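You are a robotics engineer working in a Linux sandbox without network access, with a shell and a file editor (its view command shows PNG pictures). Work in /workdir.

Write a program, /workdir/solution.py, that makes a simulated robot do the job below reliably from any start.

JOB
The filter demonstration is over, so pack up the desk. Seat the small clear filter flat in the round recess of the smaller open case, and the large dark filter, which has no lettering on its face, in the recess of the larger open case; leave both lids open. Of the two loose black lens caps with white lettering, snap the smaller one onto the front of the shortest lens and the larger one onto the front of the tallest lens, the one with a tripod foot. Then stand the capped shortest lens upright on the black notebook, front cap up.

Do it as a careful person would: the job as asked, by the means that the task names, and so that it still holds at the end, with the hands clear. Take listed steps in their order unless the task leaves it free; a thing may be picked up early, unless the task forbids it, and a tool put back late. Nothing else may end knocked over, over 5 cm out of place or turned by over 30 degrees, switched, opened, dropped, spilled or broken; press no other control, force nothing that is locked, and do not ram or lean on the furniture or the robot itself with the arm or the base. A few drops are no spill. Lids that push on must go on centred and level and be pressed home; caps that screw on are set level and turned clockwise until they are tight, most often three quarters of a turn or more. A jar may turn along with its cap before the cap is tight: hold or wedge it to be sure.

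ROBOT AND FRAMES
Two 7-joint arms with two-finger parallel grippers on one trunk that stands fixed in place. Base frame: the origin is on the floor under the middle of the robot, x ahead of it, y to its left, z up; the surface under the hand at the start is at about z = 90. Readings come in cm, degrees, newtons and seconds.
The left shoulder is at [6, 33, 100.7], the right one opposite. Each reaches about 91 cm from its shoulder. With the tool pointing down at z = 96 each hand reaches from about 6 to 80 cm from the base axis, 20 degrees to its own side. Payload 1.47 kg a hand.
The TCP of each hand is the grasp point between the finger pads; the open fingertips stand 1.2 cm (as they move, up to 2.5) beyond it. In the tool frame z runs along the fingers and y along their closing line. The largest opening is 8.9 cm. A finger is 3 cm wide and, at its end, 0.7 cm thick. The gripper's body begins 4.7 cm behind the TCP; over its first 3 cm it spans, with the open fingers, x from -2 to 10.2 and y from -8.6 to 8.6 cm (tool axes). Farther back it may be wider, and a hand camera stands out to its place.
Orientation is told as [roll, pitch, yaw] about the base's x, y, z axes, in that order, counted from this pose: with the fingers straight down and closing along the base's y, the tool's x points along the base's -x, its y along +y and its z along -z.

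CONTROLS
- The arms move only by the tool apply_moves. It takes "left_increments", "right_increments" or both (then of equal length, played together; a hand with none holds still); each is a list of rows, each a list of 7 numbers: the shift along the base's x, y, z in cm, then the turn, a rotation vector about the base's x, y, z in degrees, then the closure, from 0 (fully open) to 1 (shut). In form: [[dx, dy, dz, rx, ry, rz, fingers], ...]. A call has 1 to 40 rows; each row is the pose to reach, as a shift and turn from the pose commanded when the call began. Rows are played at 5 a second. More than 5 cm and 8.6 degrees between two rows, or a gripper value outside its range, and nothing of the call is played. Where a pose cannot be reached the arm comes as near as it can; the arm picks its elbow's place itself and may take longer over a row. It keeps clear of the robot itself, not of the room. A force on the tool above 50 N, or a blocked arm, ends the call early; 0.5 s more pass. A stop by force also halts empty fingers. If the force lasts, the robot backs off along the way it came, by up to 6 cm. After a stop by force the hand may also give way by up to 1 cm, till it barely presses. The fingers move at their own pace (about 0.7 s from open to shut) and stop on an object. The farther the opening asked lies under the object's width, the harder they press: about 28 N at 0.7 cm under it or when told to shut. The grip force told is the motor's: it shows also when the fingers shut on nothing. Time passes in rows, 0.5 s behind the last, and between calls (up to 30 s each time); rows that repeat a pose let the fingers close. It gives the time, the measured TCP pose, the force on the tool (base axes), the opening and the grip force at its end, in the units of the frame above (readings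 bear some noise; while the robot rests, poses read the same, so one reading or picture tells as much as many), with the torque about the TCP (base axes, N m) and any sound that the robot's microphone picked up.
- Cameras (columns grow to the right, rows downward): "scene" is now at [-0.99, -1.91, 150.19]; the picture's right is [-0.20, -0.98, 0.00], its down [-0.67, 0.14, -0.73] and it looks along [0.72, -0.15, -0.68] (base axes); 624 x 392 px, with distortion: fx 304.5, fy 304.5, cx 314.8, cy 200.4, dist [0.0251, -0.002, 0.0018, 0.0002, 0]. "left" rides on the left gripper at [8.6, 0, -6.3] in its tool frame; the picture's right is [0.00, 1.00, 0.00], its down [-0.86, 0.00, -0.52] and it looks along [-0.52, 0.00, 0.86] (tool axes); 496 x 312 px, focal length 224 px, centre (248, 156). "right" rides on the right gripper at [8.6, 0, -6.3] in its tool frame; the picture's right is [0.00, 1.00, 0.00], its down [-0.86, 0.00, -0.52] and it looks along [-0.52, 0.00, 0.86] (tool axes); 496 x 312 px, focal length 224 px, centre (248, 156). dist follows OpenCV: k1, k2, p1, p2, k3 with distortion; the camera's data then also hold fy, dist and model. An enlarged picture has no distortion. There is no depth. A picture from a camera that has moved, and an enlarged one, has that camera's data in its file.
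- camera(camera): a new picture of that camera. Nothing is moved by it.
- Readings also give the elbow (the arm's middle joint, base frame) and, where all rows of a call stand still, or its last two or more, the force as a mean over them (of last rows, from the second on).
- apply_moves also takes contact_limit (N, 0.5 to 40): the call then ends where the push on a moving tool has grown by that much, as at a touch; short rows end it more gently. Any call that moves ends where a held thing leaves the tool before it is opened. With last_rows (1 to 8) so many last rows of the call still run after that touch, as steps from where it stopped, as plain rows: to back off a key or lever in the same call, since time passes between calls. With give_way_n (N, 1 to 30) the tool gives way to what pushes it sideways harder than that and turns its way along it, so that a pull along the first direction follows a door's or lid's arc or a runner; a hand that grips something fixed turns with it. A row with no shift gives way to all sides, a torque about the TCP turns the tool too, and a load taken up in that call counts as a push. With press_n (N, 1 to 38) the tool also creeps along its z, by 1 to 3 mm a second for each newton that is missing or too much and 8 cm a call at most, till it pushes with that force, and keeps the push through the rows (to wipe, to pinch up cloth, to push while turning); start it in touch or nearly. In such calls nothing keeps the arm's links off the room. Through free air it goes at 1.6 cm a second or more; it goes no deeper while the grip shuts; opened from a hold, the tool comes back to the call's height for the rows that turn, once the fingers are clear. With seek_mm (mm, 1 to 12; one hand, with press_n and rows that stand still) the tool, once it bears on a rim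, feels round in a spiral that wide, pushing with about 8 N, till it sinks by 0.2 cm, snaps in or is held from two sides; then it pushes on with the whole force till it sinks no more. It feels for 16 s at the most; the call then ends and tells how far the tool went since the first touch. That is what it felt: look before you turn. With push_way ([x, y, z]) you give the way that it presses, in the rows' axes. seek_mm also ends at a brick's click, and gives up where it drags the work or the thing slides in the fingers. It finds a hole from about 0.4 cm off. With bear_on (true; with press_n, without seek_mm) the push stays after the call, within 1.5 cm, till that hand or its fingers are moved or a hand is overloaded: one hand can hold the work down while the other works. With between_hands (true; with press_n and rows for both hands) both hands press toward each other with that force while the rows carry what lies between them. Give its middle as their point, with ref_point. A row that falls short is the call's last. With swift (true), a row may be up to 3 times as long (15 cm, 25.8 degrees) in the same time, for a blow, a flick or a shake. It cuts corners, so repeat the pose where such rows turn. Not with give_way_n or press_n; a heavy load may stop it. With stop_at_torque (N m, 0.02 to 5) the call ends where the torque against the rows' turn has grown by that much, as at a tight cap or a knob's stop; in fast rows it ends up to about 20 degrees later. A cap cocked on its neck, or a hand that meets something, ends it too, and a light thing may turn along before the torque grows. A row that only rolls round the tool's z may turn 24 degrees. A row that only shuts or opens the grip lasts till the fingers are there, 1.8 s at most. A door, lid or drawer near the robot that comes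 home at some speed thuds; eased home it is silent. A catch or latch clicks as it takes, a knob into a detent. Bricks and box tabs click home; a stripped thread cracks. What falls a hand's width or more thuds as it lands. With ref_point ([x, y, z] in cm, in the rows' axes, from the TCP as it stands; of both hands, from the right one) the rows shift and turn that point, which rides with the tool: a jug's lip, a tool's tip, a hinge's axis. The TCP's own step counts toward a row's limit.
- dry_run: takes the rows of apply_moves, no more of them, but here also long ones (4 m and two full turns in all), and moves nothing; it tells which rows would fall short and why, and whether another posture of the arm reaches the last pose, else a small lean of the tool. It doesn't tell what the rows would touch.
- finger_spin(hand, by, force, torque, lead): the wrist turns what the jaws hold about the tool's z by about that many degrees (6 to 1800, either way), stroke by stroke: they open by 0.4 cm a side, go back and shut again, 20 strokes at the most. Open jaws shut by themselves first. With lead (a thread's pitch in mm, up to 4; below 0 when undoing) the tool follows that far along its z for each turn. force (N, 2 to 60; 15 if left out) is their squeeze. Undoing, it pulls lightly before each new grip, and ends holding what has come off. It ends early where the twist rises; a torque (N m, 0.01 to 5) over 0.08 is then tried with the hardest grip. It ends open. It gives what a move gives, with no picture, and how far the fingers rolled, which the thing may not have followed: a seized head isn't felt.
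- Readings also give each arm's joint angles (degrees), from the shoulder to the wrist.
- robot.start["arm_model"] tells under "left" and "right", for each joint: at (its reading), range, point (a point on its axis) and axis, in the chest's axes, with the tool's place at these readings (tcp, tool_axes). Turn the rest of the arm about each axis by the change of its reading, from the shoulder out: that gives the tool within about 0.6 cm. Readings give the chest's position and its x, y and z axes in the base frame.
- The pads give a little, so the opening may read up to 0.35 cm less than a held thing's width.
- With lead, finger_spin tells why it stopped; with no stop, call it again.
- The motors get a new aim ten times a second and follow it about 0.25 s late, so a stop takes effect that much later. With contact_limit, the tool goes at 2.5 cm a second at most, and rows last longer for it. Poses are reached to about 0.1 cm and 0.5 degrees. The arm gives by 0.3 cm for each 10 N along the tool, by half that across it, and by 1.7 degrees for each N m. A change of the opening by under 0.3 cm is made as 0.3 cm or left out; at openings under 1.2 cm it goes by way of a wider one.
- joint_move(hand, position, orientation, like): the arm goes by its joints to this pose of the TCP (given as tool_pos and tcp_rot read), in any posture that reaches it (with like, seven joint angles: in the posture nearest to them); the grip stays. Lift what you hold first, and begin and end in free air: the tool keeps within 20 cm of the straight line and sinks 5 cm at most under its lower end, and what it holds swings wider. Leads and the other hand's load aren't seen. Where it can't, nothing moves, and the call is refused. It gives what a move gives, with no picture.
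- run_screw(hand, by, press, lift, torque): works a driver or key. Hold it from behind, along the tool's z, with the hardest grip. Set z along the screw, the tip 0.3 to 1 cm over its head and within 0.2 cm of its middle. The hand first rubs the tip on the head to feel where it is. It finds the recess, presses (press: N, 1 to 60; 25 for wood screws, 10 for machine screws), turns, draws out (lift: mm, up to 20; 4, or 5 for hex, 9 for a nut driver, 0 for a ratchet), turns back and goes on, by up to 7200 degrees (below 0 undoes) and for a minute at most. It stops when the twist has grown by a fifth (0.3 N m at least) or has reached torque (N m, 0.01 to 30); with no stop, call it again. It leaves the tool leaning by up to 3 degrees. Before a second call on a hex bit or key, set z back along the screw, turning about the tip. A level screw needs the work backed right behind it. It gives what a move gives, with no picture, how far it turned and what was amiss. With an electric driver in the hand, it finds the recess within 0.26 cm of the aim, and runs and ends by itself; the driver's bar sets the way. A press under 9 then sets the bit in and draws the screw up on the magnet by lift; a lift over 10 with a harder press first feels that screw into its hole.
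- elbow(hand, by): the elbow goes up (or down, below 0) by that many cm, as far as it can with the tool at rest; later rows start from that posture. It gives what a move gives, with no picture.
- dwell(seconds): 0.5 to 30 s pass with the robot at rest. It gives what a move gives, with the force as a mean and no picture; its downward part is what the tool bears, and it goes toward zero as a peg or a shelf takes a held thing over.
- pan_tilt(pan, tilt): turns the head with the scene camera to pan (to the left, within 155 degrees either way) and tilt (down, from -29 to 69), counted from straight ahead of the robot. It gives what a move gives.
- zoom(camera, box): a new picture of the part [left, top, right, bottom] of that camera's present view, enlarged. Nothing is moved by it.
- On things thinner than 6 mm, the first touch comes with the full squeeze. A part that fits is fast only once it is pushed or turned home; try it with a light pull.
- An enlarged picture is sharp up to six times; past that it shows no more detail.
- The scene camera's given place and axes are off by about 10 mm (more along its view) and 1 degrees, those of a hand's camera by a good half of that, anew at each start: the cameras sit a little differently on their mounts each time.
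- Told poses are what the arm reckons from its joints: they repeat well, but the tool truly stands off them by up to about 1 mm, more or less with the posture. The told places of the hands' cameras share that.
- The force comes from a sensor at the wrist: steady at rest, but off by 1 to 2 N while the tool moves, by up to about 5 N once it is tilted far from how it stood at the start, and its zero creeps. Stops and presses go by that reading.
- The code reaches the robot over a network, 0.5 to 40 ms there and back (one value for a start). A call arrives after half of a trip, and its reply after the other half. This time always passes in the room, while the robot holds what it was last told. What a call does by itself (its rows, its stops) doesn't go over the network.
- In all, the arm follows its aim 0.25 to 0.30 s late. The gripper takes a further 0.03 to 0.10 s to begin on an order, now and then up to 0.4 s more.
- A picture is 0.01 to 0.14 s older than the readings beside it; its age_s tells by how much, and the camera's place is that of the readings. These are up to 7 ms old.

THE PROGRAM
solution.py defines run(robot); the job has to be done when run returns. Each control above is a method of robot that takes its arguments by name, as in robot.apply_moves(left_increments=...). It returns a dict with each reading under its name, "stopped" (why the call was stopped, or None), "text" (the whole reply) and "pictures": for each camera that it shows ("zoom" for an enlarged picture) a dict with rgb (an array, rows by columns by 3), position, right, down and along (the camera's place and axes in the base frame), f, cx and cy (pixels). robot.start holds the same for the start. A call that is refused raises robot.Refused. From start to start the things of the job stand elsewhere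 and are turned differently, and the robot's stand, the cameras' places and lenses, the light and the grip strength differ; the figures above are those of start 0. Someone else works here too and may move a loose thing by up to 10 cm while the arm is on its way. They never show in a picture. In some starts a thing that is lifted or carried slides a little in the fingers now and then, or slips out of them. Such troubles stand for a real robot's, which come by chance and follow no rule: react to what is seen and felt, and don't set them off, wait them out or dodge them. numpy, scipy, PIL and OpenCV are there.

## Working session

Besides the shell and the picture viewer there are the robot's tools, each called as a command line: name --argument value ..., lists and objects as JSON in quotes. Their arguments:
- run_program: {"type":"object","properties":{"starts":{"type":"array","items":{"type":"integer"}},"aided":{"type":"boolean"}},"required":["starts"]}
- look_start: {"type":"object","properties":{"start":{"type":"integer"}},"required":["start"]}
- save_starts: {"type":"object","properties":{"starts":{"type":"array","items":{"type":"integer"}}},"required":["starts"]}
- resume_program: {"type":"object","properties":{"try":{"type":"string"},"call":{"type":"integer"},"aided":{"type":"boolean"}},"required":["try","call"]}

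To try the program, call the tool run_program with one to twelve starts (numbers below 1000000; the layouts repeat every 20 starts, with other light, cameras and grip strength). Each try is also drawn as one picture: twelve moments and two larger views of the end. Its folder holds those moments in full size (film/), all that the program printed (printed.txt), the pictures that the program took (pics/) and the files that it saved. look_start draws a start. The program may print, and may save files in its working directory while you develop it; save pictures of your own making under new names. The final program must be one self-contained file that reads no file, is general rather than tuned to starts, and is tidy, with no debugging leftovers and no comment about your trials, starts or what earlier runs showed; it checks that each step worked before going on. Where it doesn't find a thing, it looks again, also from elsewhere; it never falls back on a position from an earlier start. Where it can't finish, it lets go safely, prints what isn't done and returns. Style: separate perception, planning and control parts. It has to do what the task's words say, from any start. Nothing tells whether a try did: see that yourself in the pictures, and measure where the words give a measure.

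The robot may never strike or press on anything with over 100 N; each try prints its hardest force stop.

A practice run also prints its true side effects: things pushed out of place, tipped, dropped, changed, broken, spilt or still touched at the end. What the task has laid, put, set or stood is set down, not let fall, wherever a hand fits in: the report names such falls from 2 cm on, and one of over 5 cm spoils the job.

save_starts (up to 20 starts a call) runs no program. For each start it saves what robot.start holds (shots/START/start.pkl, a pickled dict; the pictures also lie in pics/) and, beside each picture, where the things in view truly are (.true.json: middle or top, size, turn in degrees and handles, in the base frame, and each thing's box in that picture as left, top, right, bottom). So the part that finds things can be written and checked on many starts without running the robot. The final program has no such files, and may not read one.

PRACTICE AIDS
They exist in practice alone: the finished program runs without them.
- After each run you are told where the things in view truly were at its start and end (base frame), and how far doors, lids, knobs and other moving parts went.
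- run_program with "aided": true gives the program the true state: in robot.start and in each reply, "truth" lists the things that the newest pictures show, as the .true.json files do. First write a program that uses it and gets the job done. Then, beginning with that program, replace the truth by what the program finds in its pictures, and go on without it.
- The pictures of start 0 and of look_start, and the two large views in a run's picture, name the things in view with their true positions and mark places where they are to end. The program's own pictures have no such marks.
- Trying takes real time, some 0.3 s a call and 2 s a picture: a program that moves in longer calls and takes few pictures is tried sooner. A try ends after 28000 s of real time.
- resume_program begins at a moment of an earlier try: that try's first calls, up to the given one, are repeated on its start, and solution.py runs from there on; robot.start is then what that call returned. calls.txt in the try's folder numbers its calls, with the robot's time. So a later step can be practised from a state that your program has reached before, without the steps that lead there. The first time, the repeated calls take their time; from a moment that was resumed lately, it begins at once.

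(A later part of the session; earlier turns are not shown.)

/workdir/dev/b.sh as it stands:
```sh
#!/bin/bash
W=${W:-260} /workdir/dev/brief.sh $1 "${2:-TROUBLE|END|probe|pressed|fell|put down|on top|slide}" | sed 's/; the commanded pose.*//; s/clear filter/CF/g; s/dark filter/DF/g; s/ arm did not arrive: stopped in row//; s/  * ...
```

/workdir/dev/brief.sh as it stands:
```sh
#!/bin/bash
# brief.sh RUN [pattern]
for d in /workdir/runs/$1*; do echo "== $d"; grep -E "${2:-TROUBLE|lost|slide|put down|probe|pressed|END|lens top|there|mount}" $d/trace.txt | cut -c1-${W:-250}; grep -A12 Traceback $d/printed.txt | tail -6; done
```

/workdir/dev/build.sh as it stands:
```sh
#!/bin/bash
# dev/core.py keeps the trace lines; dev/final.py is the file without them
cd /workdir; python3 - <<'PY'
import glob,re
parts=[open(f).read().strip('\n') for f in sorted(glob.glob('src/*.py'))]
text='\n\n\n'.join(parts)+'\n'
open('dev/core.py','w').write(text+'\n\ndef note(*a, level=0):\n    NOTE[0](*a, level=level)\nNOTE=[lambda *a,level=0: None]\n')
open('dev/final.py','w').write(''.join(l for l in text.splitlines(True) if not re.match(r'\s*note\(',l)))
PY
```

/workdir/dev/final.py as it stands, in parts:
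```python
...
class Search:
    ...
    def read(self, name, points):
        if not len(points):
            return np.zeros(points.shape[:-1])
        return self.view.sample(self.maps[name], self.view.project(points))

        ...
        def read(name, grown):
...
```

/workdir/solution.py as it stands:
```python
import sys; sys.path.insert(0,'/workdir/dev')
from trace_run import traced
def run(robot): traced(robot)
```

run_program --starts '[1155,1175,1158,1151,1152,1153,1156,1159,1148,1143]' --aided true

```text
start 1155: the program ran to its end; ended at 797 s after 519 calls; force stops 0; side effects: none; picture: runs/072_start1155/film.png
truly, at the start (base frame, cm): 58mm UV filter middle [35.6, 24.3, 90.3], turned 82.0 degrees; 58mm UV filter case top [36.3, 14.8, 90.7], turned -10.0 degrees; 77mm polarizing filter middle [33.9, 6.9, 90.9], turned -90.0 degrees; 77mm polarizing filter case top [49.0, 7.0, 90.3], turned 90.0 degrees; standard prime lens middle [43.0, -6.0, 93.6], turned -90.0 degrees; telephoto zoom lens middle [47.0, 35.0, 101.5], turned -90.0 degrees; standard prime rear cap middle [43.0, -6.0, 90.7], turned -90.0 degrees; notebook middle [45.2, -24.5, 90.6], turned 84.0 degrees; telephoto lens focus ring middle [47.0, 35.0, 107.3], turned to 0.0 degrees (shut 0.0, open 110.0); standard lens focus ring middle [43.0, -6.0, 94.9], turned to 0.0 degrees (shut 0.0, open 110.0); telephoto lens zoom ring middle [47.0, 35.0, 102.5], turned to 0.0 degrees (shut 0.0, open 80.0); standard prime front cap middle [32.0, -9.0, 90.4], turned -90.0 degrees; tripod collar middle [47.0, 33.6, 97.2], turned to 0.0 degrees (shut 0.0, open 90.0); 77mm polarizer ring middle [34.0, 6.9, 91.3], turned to -0.0 degrees (shut 0.0, open 360.0); 58mm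 UV filter case lid middle [34.9, 7.0, 90.2], turned to 175.0 degrees (shut 0.0, open 175.0); 77mm polarizing filter case middle [49.0, 7.0, 90.4], turned 90.0 degrees
truly, at the end (base frame, cm): 58mm UV filter middle [36.6, 14.7, 90.7], turned 39.0 degrees; 58mm UV filter case top [36.5, 14.7, 90.3], turned -11.0 degrees; 77mm polarizing filter middle [49.0, 7.1, 90.5], turned -21.0 degrees; 77mm polarizing filter case top [49.0, 7.0, 90.3], turned 90.0 degrees; standard prime lens middle [45.3, -24.3, 94.9], turned -94.0 degrees; telephoto zoom lens middle [47.0, 35.0, 101.5], turned -90.0 degrees; standard prime rear cap middle [45.3, -24.3, 92.0], turned -94.0 degrees; notebook middle [45.2, -24.5, 90.6], turned 84.0 degrees
truly, parts that move: telephoto lens focus ring turns from 0 (shut) to 110 (open) degrees: 0 at the start, 0 to 0 on the way, 0 at the end; standard lens focus ring turns from 0 (shut) to 110 (open) degrees: 0 at the start, 0 to 0 on the way, 0 at the end; telephoto lens zoom ring turns from 0 (shut) to 80 (open) degrees: 0 at the start, 0 to 0 on the way, 0 at the end; tripod collar turns from 0 (shut) to 90 (open) degrees: 0 at the start, 0 to 0 on the way, 0 at the end; 77mm polarizer ring turns from 0 (shut) to 360 (open) degrees: -0 at the start, -0 to 0.7 on the way, 0.5 at the end; 58mm UV filter case lid turns from 0 (shut) to 175 (open) degrees: 175 at the start, 175 to 175 on the way, 175 at the end; 77mm polarizing filter case lid turns from 0 (shut) to 175 (open) degrees: 175 at the start, 175 to 175 on the way, 175 at the end; 58mm neutral density filter case lid turns from 0 (shut) to 175 (open) degrees: -0 at the start, -0 to -0 on the way, -0 at the end
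cpu 14 pics 78

start 1175: the program ran to its end; ended at 1035 s after 672 calls; force stops 0; side effects: none; picture: runs/072_start1175/film.png
truly, at the start (base frame, cm): 58mm UV filter middle [35.6, 24.3, 90.3], turned 82.0 degrees; 58mm UV filter case top [36.3, 14.8, 90.7], turned -10.0 degrees; 77mm polarizing filter middle [33.9, 6.9, 90.9], turned -90.0 degrees; 77mm polarizing filter case top [49.0, 7.0, 90.3], turned 90.0 degrees; standard prime lens middle [43.0, -6.0, 93.6], turned -90.0 degrees; telephoto zoom lens middle [47.0, 35.0, 101.5], turned -90.0 degrees; standard prime rear cap middle [43.0, -6.0, 90.7], turned -90.0 degrees; notebook middle [45.2, -24.5, 90.6], turned 84.0 degrees; standard lens focus ring middle [43.0, -6.0, 94.9], turned to 0.0 degrees (shut 0.0, open 110.0); 77mm polarizing filter case middle [49.0, 7.0, 90.4], turned 90.0 degrees; telephoto lens focus ring middle [47.0, 35.0, 107.3], turned to 0.0 degrees (shut 0.0, open 110.0); 77mm polarizer ring middle [34.0, 6.9, 91.3], turned to -0.0 degrees (shut 0.0, open 360.0); 58mm UV filter case lid middle [34.9, 7.0, 90.2], turned to 175.0 degrees (shut 0.0, open 175.0); standard prime front cap middle [32.0, -9.0, 90.4], turned -90.0 degrees; 77mm polarizing filter case lid middle [58.8, 7.0, 90.6], turned to 175.0 degrees (shut 0.0, open 175.0); telephoto lens zoom ring middle [47.0, 35.0, 102.5], turned to 0.0 degrees (shut 0.0, open 80.0)
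truly, at the end (base frame, cm): 58mm UV filter middle [36.6, 14.7, 90.7], turned 41.0 degrees; 58mm UV filter case top [36.5, 14.6, 90.3], turned -10.0 degrees; 77mm polarizing filter middle [49.0, 7.4, 90.5], turned -79.0 degrees; 77mm polarizing filter case top [49.0, 7.4, 90.3], turned 89.0 degrees; standard prime lens middle [45.4, -24.5, 94.9], turned -94.0 degrees; telephoto zoom lens middle [47.0, 35.0, 101.5], turned -90.0 degrees; standard prime rear cap middle [45.4, -24.5, 92.0], turned -94.0 degrees; notebook middle [45.2, -24.5, 90.6], turned 84.0 degrees
truly, parts that move: standard lens focus ring turns from 0 (shut) to 110 (open) degrees: 0 at the start, 0 to 0 on the way, 0 at the end; telephoto lens focus ring turns from 0 (shut) to 110 (open) degrees: 0 at the start, 0 to 0 on the way, 0 at the end; 77mm polarizer ring turns from 0 (shut) to 360 (open) degrees: -0 at the start, -0 to 5.4 on the way, 5.4 at the end; 58mm UV filter case lid turns from 0 (shut) to 175 (open) degrees: 175 at the start, 175 to 175 on the way, 175 at the end; 77mm polarizing filter case lid turns from 0 (shut) to 175 (open) degrees: 175 at the start, 175 to 175 on the way, 175 at the end; telephoto lens zoom ring turns from 0 (shut) to 80 (open) degrees: 0 at the start, 0 to 0 on the way, 0 at the end; tripod collar turns from 0 (shut) to 90 (open) degrees: 0 at the start, 0 to 0 on the way, 0 at the end; 58mm neutral density filter case lid turns from 0 (shut) to 175 (open) degrees: -0 at the start, -0 to -0 on the way, -0 at the end
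cpu 18 pics 107

start 1158: the program ran to its end; ended at 1644 s after 1008 calls; force stops 0; side effects: none; picture: runs/072_start1158/film.png
truly, at the start (base frame, cm): 58mm UV filter middle [42.0, 0.7, 90.3], turned -147.0 degrees; 58mm UV filter case top [64.4, -5.5, 90.3], turned -176.0 degrees; 77mm polarizing filter middle [39.0, -13.0, 90.2], turned -90.0 degrees; 77mm polarizing filter case top [54.0, -12.8, 90.6], turned 91.0 degrees; standard prime lens middle [48.0, -26.0, 93.6], turned -90.0 degrees; telephoto zoom lens middle [52.0, 15.0, 101.5], turned -90.0 degrees; standard prime rear cap middle [48.0, -26.0, 90.7], turned -90.0 degrees; notebook middle [52.0, -43.0, 90.6], turned -90.0 degrees; telephoto lens focus ring middle [52.0, 15.0, 107.3], turned to 0.0 degrees (shut 0.0, open 110.0); telephoto lens zoom ring middle [52.0, 15.0, 102.5], turned to 0.0 degrees (shut 0.0, open 80.0); tripod collar middle [52.0, 13.6, 97.2], turned to 0.0 degrees (shut 0.0, open 90.0); standard lens focus ring middle [48.0, -26.0, 94.9], turned to 0.0 degrees (shut 0.0, open 110.0); telephoto zoom front cap middle [38.0, 15.0, 90.4], turned -90.0 degrees; 77mm polarizer ring middle [39.0, -13.0, 90.6], turned to -0.0 degrees (shut 0.0, open 360.0); standard prime front cap middle [37.0, -29.0, 90.4], turned -90.0 degrees; telephoto zoom rear cap middle [52.0, 15.0, 90.7], turned -90.0 degrees
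truly, at the end (base frame, cm): 58mm UV filter middle [64.2, -5.3, 90.7], turned -152.0 degrees; 58mm UV filter case top [64.2, -5.3, 90.3], turned -177.0 degrees; 77mm polarizing filter middle [52.5, -16.4, 90.5], turned -101.0 degrees; 77mm polarizing filter case top [52.5, -16.4, 90.3], turned 89.0 degrees; standard prime lens middle [52.1, -42.9, 94.9], turned -92.0 degrees; telephoto zoom lens middle [52.1, 14.9, 101.5], turned -90.0 degrees; standard prime rear cap middle [52.1, -42.9, 92.0], turned -92.0 degrees; notebook middle [52.0, -43.0, 90.6], turned -90.0 degrees
truly, parts that move: telephoto lens focus ring turns from 0 (shut) to 110 (open) degrees: 0 at the start, 0 to 0 on the way, 0 at the end; telephoto lens zoom ring turns from 0 (shut) to 80 (open) degrees: 0 at the start, 0 to 0 on the way, 0 at the end; tripod collar turns from 0 (shut) to 90 (open) degrees: 0 at the start, 0 to 0 on the way, 0 at the end; standard lens focus ring turns from 0 (shut) to 110 (open) degrees: 0 at the start, 0 to 0.1 on the way, 0.1 at the end; 77mm polarizer ring turns from 0 (shut) to 360 (open) degrees: -0 at the start, -0 to 7.8 on the way, 7.3 at the end; 58mm UV filter case lid turns from 0 (shut) to 175 (open) degrees: 175 at the start, 175 to 175 on the way, 175 at the end; 77mm polarizing filter case lid turns from 0 (shut) to 175 (open) degrees: 175 at the start, 162.5 to 175 on the way, 175 at the end; 58mm neutral density filter case lid turns from 0 (shut) to 175 (open) degrees: -0 at the start, -0 to -0 on the way, -0 at the end
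cpu 35 pics 178

start 1151: the program ran to its end; ended at 1047 s after 676 calls; force stops 0; side effects: none; picture: runs/072_start1151/film.png
truly, at the start (base frame, cm): 58mm UV filter middle [42.2, -8.2, 90.3], turned -135.0 degrees; 58mm UV filter case top [40.3, 7.6, 90.3], turned 36.0 degrees; 77mm polarizing filter middle [44.0, -8.0, 90.9], turned -90.0 degrees; 77mm polarizing filter case top [59.0, -8.0, 90.3], turned 90.0 degrees; standard prime lens middle [53.0, -21.0, 93.6], turned -90.0 degrees; telephoto zoom lens middle [57.0, 20.0, 101.5], turned -90.0 degrees; standard prime rear cap middle [53.0, -21.0, 90.7], turned -90.0 degrees; notebook middle [57.0, -38.0, 90.6], turned -90.0 degrees; telephoto lens focus ring middle [57.0, 20.0, 107.3], turned to 0.0 degrees (shut 0.0, open 110.0); telephoto lens zoom ring middle [57.0, 20.0, 102.5], turned to 0.0 degrees (shut 0.0, open 80.0); tripod collar middle [57.0, 18.6, 97.2], turned to 0.0 degrees (shut 0.0, open 90.0); 58mm UV filter case middle [40.3, 7.6, 90.4], turned 36.0 degrees; telephoto zoom front cap middle [43.0, 20.0, 90.4], turned -90.0 degrees; standard prime front cap middle [42.0, -24.0, 90.4], turned -90.0 degrees; standard lens focus ring middle [53.0, -21.0, 94.9], turned to 0.0 degrees (shut 0.0, open 110.0); 77mm polarizer ring middle [44.0, -8.0, 91.3], turned to -0.0 degrees (shut 0.0, open 360.0)
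truly, at the end (base frame, cm): 58mm UV filter middle [39.9, 8.0, 90.7], turned -81.0 degrees; 58mm UV filter case top [40.0, 8.0, 90.3], turned 41.0 degrees; 77mm polarizing filter middle [58.7, -8.7, 90.5], turned -108.0 degrees; 77mm polarizing filter case top [58.7, -8.7, 90.3], turned 91.0 degrees; standard prime lens middle [57.2, -38.1, 94.9], turned -90.0 degrees; telephoto zoom lens middle [57.0, 20.0, 101.5], turned -90.0 degrees; standard prime rear cap middle [57.2, -38.1, 92.0], turned -90.0 degrees; notebook middle [57.0, -38.0, 90.6], turned -90.0 degrees
truly, parts that move: telephoto lens focus ring turns from 0 (shut) to 110 (open) degrees: 0 at the start, 0 to 0 on the way, 0 at the end; telephoto lens zoom ring turns from 0 (shut) to 80 (open) degrees: 0 at the start, 0 to 0 on the way, 0 at the end; tripod collar turns from 0 (shut) to 90 (open) degrees: 0 at the start, 0 to 0 on the way, 0 at the end; standard lens focus ring turns from 0 (shut) to 110 (open) degrees: 0 at the start, 0 to 0.1 on the way, 0.1 at the end; 77mm polarizer ring turns from 0 (shut) to 360 (open) degrees: -0 at the start, -13.5 to 33.4 on the way, 33.1 at the end; 58mm UV filter case lid turns from 0 (shut) to 175 (open) degrees: 175 at the start, 175 to 175 on the way, 175 at the end; 77mm polarizing filter case lid turns from 0 (shut) to 175 (open) degrees: 175 at the start, 171.6 to 175 on the way, 175 at the end; 58mm neutral density filter case lid turns from 0 (shut) to 175 (open) degrees: -0 at the start, -0 to -0 on the way, -0 at the end
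cpu 17 pics 97

start 1152: the program ran to its end; ended at 844 s after 538 calls; force stops 0; side effects: none; picture: runs/072_start1152/film.png
truly, at the start (base frame, cm): 58mm UV filter middle [48.7, -1.8, 90.3], turned -75.0 degrees; 58mm UV filter case top [42.2, 7.9, 90.3], turned 84.0 degrees; 77mm polarizing filter middle [49.0, -8.0, 90.6], turned -90.0 degrees; 77mm polarizing filter case top [64.0, -8.0, 90.3], turned 90.0 degrees; standard prime lens middle [58.0, -21.0, 93.6], turned -90.0 degrees; telephoto zoom lens middle [62.0, 20.0, 101.5], turned -90.0 degrees; standard prime rear cap middle [58.0, -21.0, 90.7], turned -90.0 degrees; notebook middle [62.0, -38.0, 90.6], turned -90.0 degrees; telephoto lens focus ring middle [62.0, 20.0, 107.3], turned to 0.0 degrees (shut 0.0, open 110.0); telephoto lens zoom ring middle [62.0, 20.0, 102.5], turned to 0.0 degrees (shut 0.0, open 80.0); 58mm UV filter case middle [42.2, 7.9, 90.4], turned 84.0 degrees; telephoto zoom front cap middle [48.0, 20.0, 90.4], turned -90.0 degrees; standard prime front cap middle [47.0, -24.0, 90.4], turned -90.0 degrees; 58mm UV filter case lid middle [50.0, 7.1, 90.5], turned to 175.0 degrees (shut 0.0, open 175.0); tripod collar middle [62.0, 18.6, 97.2], turned to 0.0 degrees (shut 0.0, open 90.0); standard lens focus ring middle [58.0, -21.0, 94.9], turned to 0.0 degrees (shut 0.0, open 110.0)
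truly, at the end (base frame, cm): 58mm UV filter middle [42.2, 7.9, 90.7], turned -71.0 degrees; 58mm UV filter case top [42.3, 7.9, 90.3], turned 84.0 degrees; 77mm polarizing filter middle [64.0, -7.7, 90.5], turned -118.0 degrees; 77mm polarizing filter case top [64.0, -7.8, 90.3], turned 89.0 degrees; standard prime lens middle [62.3, -37.9, 94.9], turned -88.0 degrees; telephoto zoom lens middle [62.0, 19.9, 101.5], turned -90.0 degrees; standard prime rear cap middle [62.3, -37.9, 92.0], turned -88.0 degrees; notebook middle [62.0, -38.0, 90.6], turned -90.0 degrees
truly, parts that move: telephoto lens focus ring turns from 0 (shut) to 110 (open) degrees: 0 at the start, 0 to 0 on the way, 0 at the end; telephoto lens zoom ring turns from 0 (shut) to 80 (open) degrees: 0 at the start, 0 to 0 on the way, 0 at the end; 58mm UV filter case lid turns from 0 (shut) to 175 (open) degrees: 175 at the start, 175 to 175 on the way, 175 at the end; tripod collar turns from 0 (shut) to 90 (open) degrees: 0 at the start, 0 to 0 on the way, 0 at the end; standard lens focus ring turns from 0 (shut) to 110 (open) degrees: 0 at the start, 0 to 0 on the way, 0 at the end; 77mm polarizer ring turns from 0 (shut) to 360 (open) degrees: 0 at the start, -0.6 to 0 on the way, -0.6 at the end; 77mm polarizing filter case lid turns from 0 (shut) to 175 (open) degrees: 175 at the start, 175 to 175 on the way, 175 at the end; telephoto zoom focus switch slides from 0 (shut) to 4 (open) mm: 0 at the start, 0 to 0 on the way, 0 at the end
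cpu 14 pics 78

start 1153: the program ran to its end; ended at 907 s after 582 calls; force stops 0; side effects: none; picture: runs/072_start1153/film.png
truly, at the start (base frame, cm): 58mm UV filter middle [36.7, 8.2, 90.3], turned 56.0 degrees; 58mm UV filter case top [55.4, 24.2, 90.3], turned -98.0 degrees; 77mm polarizing filter middle [39.2, 6.9, 90.9], turned -90.0 degrees; 77mm polarizing filter case top [54.0, 7.0, 90.3], turned 90.0 degrees; standard prime lens middle [48.0, -6.0, 93.6], turned -90.0 degrees; telephoto zoom lens middle [52.0, 35.0, 101.5], turned -90.0 degrees; standard prime rear cap middle [48.0, -6.0, 90.7], turned -90.0 degrees; notebook middle [52.4, -24.1, 90.6], turned 17.0 degrees; standard lens focus ring middle [48.0, -6.0, 94.9], turned to 0.0 degrees (shut 0.0, open 110.0); telephoto lens focus ring middle [52.0, 35.0, 107.3], turned to 0.0 degrees (shut 0.0, open 110.0); telephoto lens zoom ring middle [52.0, 35.0, 102.5], turned to 0.0 degrees (shut 0.0, open 80.0); standard prime front cap middle [37.0, -9.0, 90.4], turned -90.0 degrees; tripod collar middle [52.0, 33.6, 97.2], turned to 0.0 degrees (shut 0.0, open 90.0); 77mm polarizer ring middle [39.2, 6.9, 91.3], turned to -0.0 degrees (shut 0.0, open 360.0); telephoto zoom front cap middle [38.0, 35.0, 90.4], turned -90.0 degrees; 77mm polarizing filter case middle [54.0, 7.0, 90.4], turned 90.0 degrees
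truly, at the end (base frame, cm): 58mm UV filter middle [57.0, 20.6, 90.7], turned 84.0 degrees; 58mm UV filter case top [57.0, 20.5, 90.3], turned -98.0 degrees; 77mm polarizing filter middle [54.0, 7.3, 90.5], turned -52.0 degrees; 77mm polarizing filter case top [54.0, 7.2, 90.3], turned 89.0 degrees; standard prime lens middle [53.0, -24.1, 94.9], turned -92.0 degrees; telephoto zoom lens middle [52.1, 34.9, 101.5], turned -90.0 degrees; standard prime rear cap middle [53.0, -24.1, 92.0], turned -92.0 degrees; notebook middle [52.4, -24.1, 90.6], turned 17.0 degrees
truly, parts that move: standard lens focus ring turns from 0 (shut) to 110 (open) degrees: 0 at the start, 0 to 0 on the way, 0 at the end; telephoto lens focus ring turns from 0 (shut) to 110 (open) degrees: 0 at the start, 0 to 0 on the way, 0 at the end; telephoto lens zoom ring turns from 0 (shut) to 80 (open) degrees: 0 at the start, 0 to 0 on the way, 0 at the end; tripod collar turns from 0 (shut) to 90 (open) degrees: 0 at the start, 0 to 0 on the way, 0 at the end; 77mm polarizer ring turns from 0 (shut) to 360 (open) degrees: -0 at the start, -0.3 to -0 on the way, -0.3 at the end; 77mm polarizing filter case lid turns from 0 (shut) to 175 (open) degrees: 175 at the start, 175 to 175 on the way, 175 at the end; 58mm neutral density filter case lid turns from 0 (shut) to 175 (open) degrees: -0 at the start, -0 to -0 on the way, -0 at the end; 58mm UV filter case lid turns from 0 (shut) to 175 (open) degrees: 175 at the start, 175 to 175 on the way, 175 at the end
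cpu 17 pics 85

start 1156: the program ran to its end; ended at 1289 s after 800 calls; force stops 0; side effects: none; picture: runs/072_start1156/film.png
truly, at the start (base frame, cm): 58mm UV filter middle [36.8, -8.5, 90.3], turned 44.0 degrees; 58mm UV filter case top [62.5, 2.9, 90.7], turned -16.0 degrees; 77mm polarizing filter middle [39.2, -8.0, 90.9], turned -89.0 degrees; 77mm polarizing filter case top [54.0, -8.1, 90.9], turned 90.0 degrees; standard prime lens middle [48.0, -21.0, 93.6], turned -90.0 degrees; telephoto zoom lens middle [52.0, 20.0, 101.5], turned -90.0 degrees; standard prime rear cap middle [48.0, -21.0, 90.7], turned -90.0 degrees; notebook middle [52.0, -38.0, 90.6], turned -90.0 degrees; telephoto lens focus ring middle [52.0, 20.0, 107.3], turned to 0.0 degrees (shut 0.0, open 110.0); telephoto lens zoom ring middle [52.0, 20.0, 102.5], turned to 0.0 degrees (shut 0.0, open 80.0); standard lens focus ring middle [48.0, -21.0, 94.9], turned to 0.0 degrees (shut 0.0, open 110.0); standard prime front cap middle [37.0, -24.0, 90.4], turned -90.0 degrees; 77mm polarizer ring middle [39.2, -8.0, 91.3], turned to 0.0 degrees (shut 0.0, open 360.0); tripod collar middle [52.0, 18.6, 97.2], turned to 0.0 degrees (shut 0.0, open 90.0); telephoto zoom front cap middle [38.0, 20.0, 90.4], turned -90.0 degrees; 77mm polarizing filter case middle [54.0, -8.1, 90.9], turned 90.0 degrees
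truly, at the end (base frame, cm): 58mm UV filter middle [62.6, 5.9, 90.7], turned 50.0 degrees; 58mm UV filter case top [62.6, 5.9, 90.3], turned -16.0 degrees; 77mm polarizing filter middle [54.0, -12.1, 90.5], turned -79.0 degrees; 77mm polarizing filter case top [54.0, -12.1, 90.3], turned 89.0 degrees; standard prime lens middle [52.1, -37.9, 94.9], turned -95.0 degrees; telephoto zoom lens middle [52.1, 20.0, 101.5], turned -90.0 degrees; standard prime rear cap middle [52.1, -37.9, 92.0], turned -95.0 degrees; notebook middle [52.0, -38.0, 90.6], turned -90.0 degrees
truly, parts that move: telephoto lens focus ring turns from 0 (shut) to 110 (open) degrees: 0 at the start, 0 to 0 on the way, 0 at the end; telephoto lens zoom ring turns from 0 (shut) to 80 (open) degrees: 0 at the start, 0 to 0 on the way, 0 at the end; standard lens focus ring turns from 0 (shut) to 110 (open) degrees: 0 at the start, 0 to 0.5 on the way, 0.5 at the end; 77mm polarizer ring turns from 0 (shut) to 360 (open) degrees: 0 at the start, -4.5 to 0 on the way, -4 at the end; tripod collar turns from 0 (shut) to 90 (open) degrees: 0 at the start, 0 to 0 on the way, 0 at the end; 58mm UV filter case lid turns from 0 (shut) to 175 (open) degrees: 175 at the start, 175 to 175 on the way, 175 at the end; 77mm polarizing filter case lid turns from 0 (shut) to 175 (open) degrees: 175 at the start, 175 to 175 on the way, 175 at the end; 58mm neutral density filter case lid turns from 0 (shut) to 175 (open) degrees: -0 at the start, -0 to -0 on the way, -0 at the end
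cpu 27 pics 131

start 1159: the program ran to its end; ended at 947 s after 595 calls; force stops 0; side effects: none; picture: runs/072_start1159/film.png
truly, at the start (base frame, cm): 58mm UV filter middle [33.3, -1.3, 90.3], turned 156.0 degrees; 58mm UV filter case top [62.1, 4.4, 90.7], turned -55.0 degrees; 77mm polarizing filter middle [34.0, -8.0, 90.5], turned -90.0 degrees; 77mm polarizing filter case top [48.7, -8.4, 90.7], turned 92.0 degrees; standard prime lens middle [43.0, -21.0, 93.6], turned -90.0 degrees; telephoto zoom lens middle [47.0, 20.0, 101.5], turned -90.0 degrees; standard prime rear cap middle [43.0, -21.0, 90.7], turned -90.0 degrees; notebook middle [47.0, -38.0, 90.6], turned -90.0 degrees; telephoto lens focus ring middle [47.0, 20.0, 107.3], turned to 0.0 degrees (shut 0.0, open 110.0); telephoto lens zoom ring middle [47.0, 20.0, 102.5], turned to 0.0 degrees (shut 0.0, open 80.0); tripod collar middle [47.0, 18.6, 97.2], turned to 0.0 degrees (shut 0.0, open 90.0); standard lens focus ring middle [43.0, -21.0, 94.9], turned to 0.0 degrees (shut 0.0, open 110.0); telephoto zoom front cap middle [33.0, 20.0, 90.4], turned -90.0 degrees; 77mm polarizer ring middle [34.0, -8.0, 90.9], turned to 0.0 degrees (shut 0.0, open 360.0); standard prime front cap middle [32.0, -24.0, 90.4], turned -90.0 degrees; telephoto zoom rear cap middle [47.0, 20.0, 90.7], turned -90.0 degrees
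truly, at the end (base frame, cm): 58mm UV filter middle [63.5, 8.4, 90.7], turned -144.0 degrees; 58mm UV filter case top [63.6, 8.3, 90.3], turned -52.0 degrees; 77mm polarizing filter middle [48.7, -8.3, 90.5], turned -144.0 degrees; 77mm polarizing filter case top [48.7, -8.3, 90.3], turned 91.0 degrees; standard prime lens middle [47.2, -37.9, 94.9], turned -85.0 degrees; telephoto zoom lens middle [47.0, 20.1, 101.5], turned -90.0 degrees; standard prime rear cap middle [47.2, -37.9, 92.0], turned -85.0 degrees; notebook middle [47.0, -38.0, 90.6], turned -90.0 degrees
truly, parts that move: telephoto lens focus ring turns from 0 (shut) to 110 (open) degrees: 0 at the start, 0 to 0 on the way, 0 at the end; telephoto lens zoom ring turns from 0 (shut) to 80 (open) degrees: 0 at the start, 0 to 0 on the way, 0 at the end; tripod collar turns from 0 (shut) to 90 (open) degrees: 0 at the start, 0 to 0 on the way, 0 at the end; standard lens focus ring turns from 0 (shut) to 110 (open) degrees: 0 at the start, 0 to 0 on the way, 0 at the end; 77mm polarizer ring turns from 0 (shut) to 360 (open) degrees: 0 at the start, -0.3 to 0.2 on the way, 0.2 at the end; wide lens focus ring turns from 0 (shut) to 110 (open) degrees: 0 at the start, 0 to 0 on the way, 0 at the end; 58mm UV filter case lid turns from 0 (shut) to 175 (open) degrees: 175 at the start, 175 to 175 on the way, 175 at the end; 77mm polarizing filter case lid turns from 0 (shut) to 175 (open) degrees: 175 at the start, 175 to 175 on the way, 175 at the end
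cpu 19 pics 88

start 1148: the program ran to its end; ended at 808 s after 510 calls; force stops 0; side effects: none; picture: runs/072_start1148/film.png
truly, at the start (base frame, cm): 58mm UV filter middle [38.0, 14.7, 90.3], turned 99.0 degrees; 58mm UV filter case top [67.1, 19.5, 90.3], turned 164.0 degrees; 77mm polarizing filter middle [34.0, -3.0, 90.2], turned -90.0 degrees; 77mm polarizing filter case top [49.0, -3.0, 90.3], turned 90.0 degrees; standard prime lens middle [43.0, -16.0, 93.6], turned -90.0 degrees; telephoto zoom lens middle [47.0, 25.0, 101.5], turned -90.0 degrees; standard prime rear cap middle [43.0, -16.0, 90.7], turned -90.0 degrees; notebook middle [47.0, -33.0, 90.6], turned -90.0 degrees; telephoto lens focus ring middle [47.0, 25.0, 107.3], turned to 0.0 degrees (shut 0.0, open 110.0); telephoto lens zoom ring middle [47.0, 25.0, 102.5], turned to 0.0 degrees (shut 0.0, open 80.0); tripod collar middle [47.0, 23.6, 97.2], turned to 0.0 degrees (shut 0.0, open 90.0); standard lens focus ring middle [43.0, -16.0, 94.9], turned to 0.0 degrees (shut 0.0, open 110.0); telephoto zoom front cap middle [33.0, 25.0, 90.4], turned -90.0 degrees; telephoto zoom rear cap middle [47.0, 25.0, 90.7], turned -90.0 degrees; 77mm polarizer ring middle [34.0, -3.0, 90.6], turned to -0.0 degrees (shut 0.0, open 360.0); standard prime front cap middle [32.0, -19.0, 90.4], turned -90.0 degrees
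truly, at the end (base frame, cm): 58mm UV filter middle [67.1, 19.6, 90.7], turned 156.0 degrees; 58mm UV filter case top [67.2, 19.6, 90.3], turned 164.0 degrees; 77mm polarizing filter middle [49.0, -2.8, 90.5], turned -41.0 degrees; 77mm polarizing filter case top [49.0, -2.8, 90.3], turned 89.0 degrees; standard prime lens middle [47.3, -33.1, 94.9], turned -95.0 degrees; telephoto zoom lens middle [47.0, 24.9, 101.5], turned -90.0 degrees; standard prime rear cap middle [47.3, -33.1, 92.0], turned -95.0 degrees; notebook middle [47.0, -33.0, 90.6], turned -90.0 degrees
truly, parts that move: telephoto lens focus ring turns from 0 (shut) to 110 (open) degrees: 0 at the start, 0 to 0 on the way, 0 at the end; telephoto lens zoom ring turns from 0 (shut) to 80 (open) degrees: 0 at the start, 0 to 0 on the way, 0 at the end; tripod collar turns from 0 (shut) to 90 (open) degrees: 0 at the start, 0 to 0 on the way, 0 at the end; standard lens focus ring turns from 0 (shut) to 110 (open) degrees: 0 at the start, 0 to 0 on the way, 0 at the end; 77mm polarizer ring turns from 0 (shut) to 360 (open) degrees: -0 at the start, -0 to 0.1 on the way, 0 at the end; 58mm neutral density filter case lid turns from 0 (shut) to 175 (open) degrees: -0 at the start, -0 to -0 on the way, -0 at the end; wide lens focus ring turns from 0 (shut) to 110 (open) degrees: 0 at the start, 0 to 0 on the way, 0 at the end; 77mm polarizing filter case lid turns from 0 (shut) to 175 (open) degrees: 175 at the start, 175 to 175 on the way, 175 at the end
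cpu 12 pics 73

start 1143: the program ran to its end; ended at 882 s after 583 calls; force stops 0; side effects: none; picture: runs/072_start1143/film.png
truly, at the start (base frame, cm): 58mm UV filter middle [37.3, 16.5, 90.3], turned -123.0 degrees; 58mm UV filter case top [59.4, 16.4, 90.3], turned -141.0 degrees; 77mm polarizing filter middle [44.0, 7.0, 90.2], turned -90.0 degrees; 77mm polarizing filter case top [59.0, 7.3, 90.9], turned 90.0 degrees; standard prime lens middle [53.0, -6.0, 93.6], turned -90.0 degrees; telephoto zoom lens middle [57.0, 35.0, 101.5], turned -90.0 degrees; standard prime rear cap middle [53.0, -6.0, 90.7], turned -90.0 degrees; notebook middle [57.0, -23.0, 90.6], turned -90.0 degrees; telephoto lens focus ring middle [57.0, 35.0, 107.3], turned to 0.0 degrees (shut 0.0, open 110.0); telephoto lens zoom ring middle [57.0, 35.0, 102.5], turned to 0.0 degrees (shut 0.0, open 80.0); standard lens focus ring middle [53.0, -6.0, 94.9], turned to 0.0 degrees (shut 0.0, open 110.0); standard prime front cap middle [42.0, -9.0, 90.4], turned -90.0 degrees; tripod collar middle [57.0, 33.6, 97.2], turned to 0.0 degrees (shut 0.0, open 90.0); telephoto zoom front cap middle [43.0, 35.0, 90.4], turned -90.0 degrees; 77mm polarizer ring middle [44.0, 7.0, 90.6], turned to -0.0 degrees (shut 0.0, open 360.0); 58mm UV filter case lid middle [54.4, 22.5, 90.5], turned to 175.0 degrees (shut 0.0, open 175.0)
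truly, at the end (base frame, cm): 58mm UV filter middle [59.5, 16.6, 90.7], turned -123.0 degrees; 58mm UV filter case top [59.5, 16.6, 90.3], turned -140.0 degrees; 77mm polarizing filter middle [58.3, 5.4, 90.5], turned -45.0 degrees; 77mm polarizing filter case top [58.3, 5.3, 90.3], turned 90.0 degrees; standard prime lens middle [57.1, -22.9, 94.9], turned -89.0 degrees; telephoto zoom lens middle [57.1, 34.9, 101.5], turned -90.0 degrees; standard prime rear cap middle [57.1, -22.9, 92.0], turned -89.0 degrees; notebook middle [57.0, -23.0, 90.6], turned -90.0 degrees
truly, parts that move: telephoto lens focus ring turns from 0 (shut) to 110 (open) degrees: 0 at the start, 0 to 0 on the way, 0 at the end; telephoto lens zoom ring turns from 0 (shut) to 80 (open) degrees: 0 at the start, 0 to 0 on the way, 0 at the end; standard lens focus ring turns from 0 (shut) to 110 (open) degrees: 0 at the start, 0 to 0 on the way, 0 at the end; tripod collar turns from 0 (shut) to 90 (open) degrees: 0 at the start, 0 to 0 on the way, 0 at the end; 77mm polarizer ring turns from 0 (shut) to 360 (open) degrees: -0 at the start, -0.1 to -0 on the way, -0.1 at the end; 58mm UV filter case lid turns from 0 (shut) to 175 (open) degrees: 175 at the start, 175 to 175 on the way, 175 at the end; 77mm polarizing filter case lid turns from 0 (shut) to 175 (open) degrees: 175 at the start, 175 to 175 on the way, 175 at the end; 58mm polarizing filter case lid turns from 0 (shut) to 175 (open) degrees: -0 at the start, -0 to -0 on the way, -0 at the end
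cpu 21 pics 84
```

```bash
cd /workdir; W=200 dev/b.sh 072 'TROUBLE|END|fell|slide|on top|double' | sed 's/^END.*small cap: /END sc/; s/| short lens.*//' | cut -c1-170
```

```text
== 072_start1143
257s #38 slide large case [59.0 7.3 t5 z90.0 y90.0] [-1.1 -2.8 0. ] 0.00 left (merit 4.05 yaw 194 lean 0)
END sc[0. 0. 2.9] t0/0 z[97.4, 98.2] | large cap: [ 0. 0. 10.8] t0/0 z[112.0, 112.7] | sh
== 072_start1148
END sc[0. 0. 2.9] t0/0 z[97.4, 98.2] | large cap: [ 0. 0. 10.8] t0/0 z[112.0, 112.7] |
== 072_start1151
547s #57 TROUBLE the fingers missed the DF
567s #60 on top DF [58.6 -8.8 t3 z90.2 y-99.0] large case [59.01522183 -8.21739998 90.30273417]
END sc[0. 0. 2.9] t0/0 z[97.4, 98.2] | large cap: [ 0. 0. 10.8] t0/0 z[112.0, 112.7] |
== 072_start1152
END sc[0. 0. 2.9] t0/0 z[97.4, 98.2] | large cap: [ 0. 0. 10.8] t0/0 z[112.0, 112.7] | sh
== 072_start1153
296s #39 slide small case [55.4 24.2 t0 z90.0 y-98.0] [ 1.6 -3.9 0. ] 0.00 left (merit 2.65 yaw 120 lean 30)
END sc[0. 0. 2.9] t0/0 z[97.4, 98.2] | large cap: [ 0. 0. 10.8] t0/0 z[112.0, 112.7] | sh
== 072_start1155
END sc[0. 0. 2.9] t0/0 z[97.4, 98.2] | large cap: [ 0. 0. 10.8] t0/0 z[112.0, 112.7] | sh
== 072_start1156
311s #42 slide large case [54.0 -8.1 t5 z90.0 y90.0] [-0. -4.2 0. ] 0.00 right (merit 4.40 yaw 208 lean 0)
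371s #49 slide small case [62.5 2.9 t5 z90.0 y-16.0] [0. 3. 0.] 0.17 left (merit 4.11 yaw 152 lean 0)
657s #71 TROUBLE the right hand lost what it held
658s #71 fell DF [48.5 -9.4 t9 z89.9 y-94.0] [48.3 -9.3 90. ] [48.3 -9.3 96. ]
675s #74 on top DF [48.5 -9.4 t9 z89.9 y-94.0] large case [48.33066925 -9.19786248 90.31120149]
691s #74 missed on top DF [47.7 -9.3 t7 z90.0 y-91.0] large case
731s #79 TROUBLE the right hand lost what it held
732s #79 fell DF [37.6 -9.2 t0 z90.0 y-90.0] [35.6 -9.1 90. ] [35.6 -9.2 95.7]
844s #93 TROUBLE the right hand lost what it held
844s #93 fell DF [37.5 -9.1 t0 z90.0 y-86.0] [37.5 -9. 90. ] [37.5 -9. 95.5]
END sc[0. 0. 2.9] t0/0 z[97.4, 98.2] | large cap: [ 0. 0. 10.8] t0/0 z[112.0, 112.7] | sh
== 072_start1158
281s #43 slide large case [54.0 -12.8 t4 z90.0 y91.0] [-1.6 -3.9 0. ] 0.00 right (merit 4.29 yaw 223 lean 0)
398s #57 TROUBLE the fingers missed the CF
623s #79 TROUBLE the right hand lost what it held
624s #79 fell DF [52.5 -16.7 t0 z90.4 y-73.0] [ 52.3 -16.5 90. ] [ 52.3 -16.5 93.1]
643s #82 on top DF [52.5 -16.7 t1 z90.3 y-73.0] large case [ 52.63219994 -16.62337601 90.39563716]
668s #82 TROUBLE the right hand lost what it held
669s #82 fell DF [52.5 -4.7 t0 z90.0 y-81.0] [52.6 -4.6 90. ] [52.6 -4.6 92.7]
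688s #85 on top DF [52.5 -4.7 t0 z90.0 y-81.0] large case None
812s #98 TROUBLE the right hand lost what it held
812s #98 fell DF [45.8 -13.4 t7 z89.9 y-76.0] [ 46.9 -13.2 90. ] [ 46.9 -13.2 96.1]
830s #101 on top DF [45.8 -13.4 t7 z89.9 y-76.0] large case [ 46.47768204 -13.77676104 90.38433427]
846s #101 missed on top DF [45.9 -13.3 t7 z89.9 y-77.0] large case
992s #119 TROUBLE the right hand lost what it held
993s #119 fell DF [46.0 -1.2 t0 z90.0 y-114.0] [45.9 -1.2 90. ] [46. -1.2 95.4]
1321s #149 TROUBLE the left hand lost what it held
1322s #149 fell large cap [44.7 16.2 t0 z90.0 y-82.0] [49. 16.1 90. ] [ 49. 16.1 117.7]
1337s #152 on top large cap [44.7 16.2 t0 z90.0 y-82.0] tall lens None
1436s #163 TROUBLE neither hand could take the large cap straight to the tall lens
END sc[0. 0. 2.9] t0/0 z[97.4, 98.2] | large cap: [ 0. 0. 10.9] t0/0 z[112.0, 112.7] |
== 072_start1159
308s #42 slide small case [62.1 4.4 t5 z90.0 y-55.0] [1.6 3.9 0. ] 0.00 left (merit 4.14 yaw 153 lean 0)
374s #47 double spare lens [46.9 20.4 90. ]
517s #58 double spare lens [46.9 20.3 90. ]
END sc[0. 0. 2.9] t0/0 z[97.4, 98.2] | large cap: [ 0. -0.1 10.8] t0/0 z[112.0, 112.7] |
== 072_start1175
437s #54 TROUBLE the DF has been moved
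505s #64 TROUBLE the left hand lost what it held
506s #64 fell DF [46.8 7.2 t1 z90.5 y-109.0] [47. 6.7 90. ] [47. 6.7 96.1]
523s #67 on top DF [46.8 7.2 t1 z90.5 y-109.0] large case [46.84579687 7.41416574 90.34355787]
537s #67 TROUBLE the left hand lost what it held
538s #67 fell DF [46.7 7.4 t2 z90.5 y-111.0] [46.8 7.4 90. ] [46.9 7.4 95.8]
555s #70 on top DF [46.7 7.4 t2 z90.5 y-111.0] large case [46.72899116 7.65155611 90.34355787]
END sc[0. 0. 2.9] t0/0 z[97.4, 98.2] | large cap: [ 0. 0. 10.8] t0/0 z[112.0, 112.7] | sh
```

```bash
cd /workdir; bash dev/build.sh; python3 dev/lint.py dev/final.py; cp dev/final.py solution.py; python3 -c "import ast;ast.parse(open('solution.py').read())"; grep -nE "open\(|truth|note\(|pickle|import " solution.py
```

```text
unused def run 2333
undefined set()
9:from dataclasses import dataclass, field, replace
10:from itertools import islice, product
12:import cv2
13:import numpy as np
14:from scipy.ndimage import gaussian_filter1d, maximum_filter
15:from scipy.spatial.transform import Rotation
```

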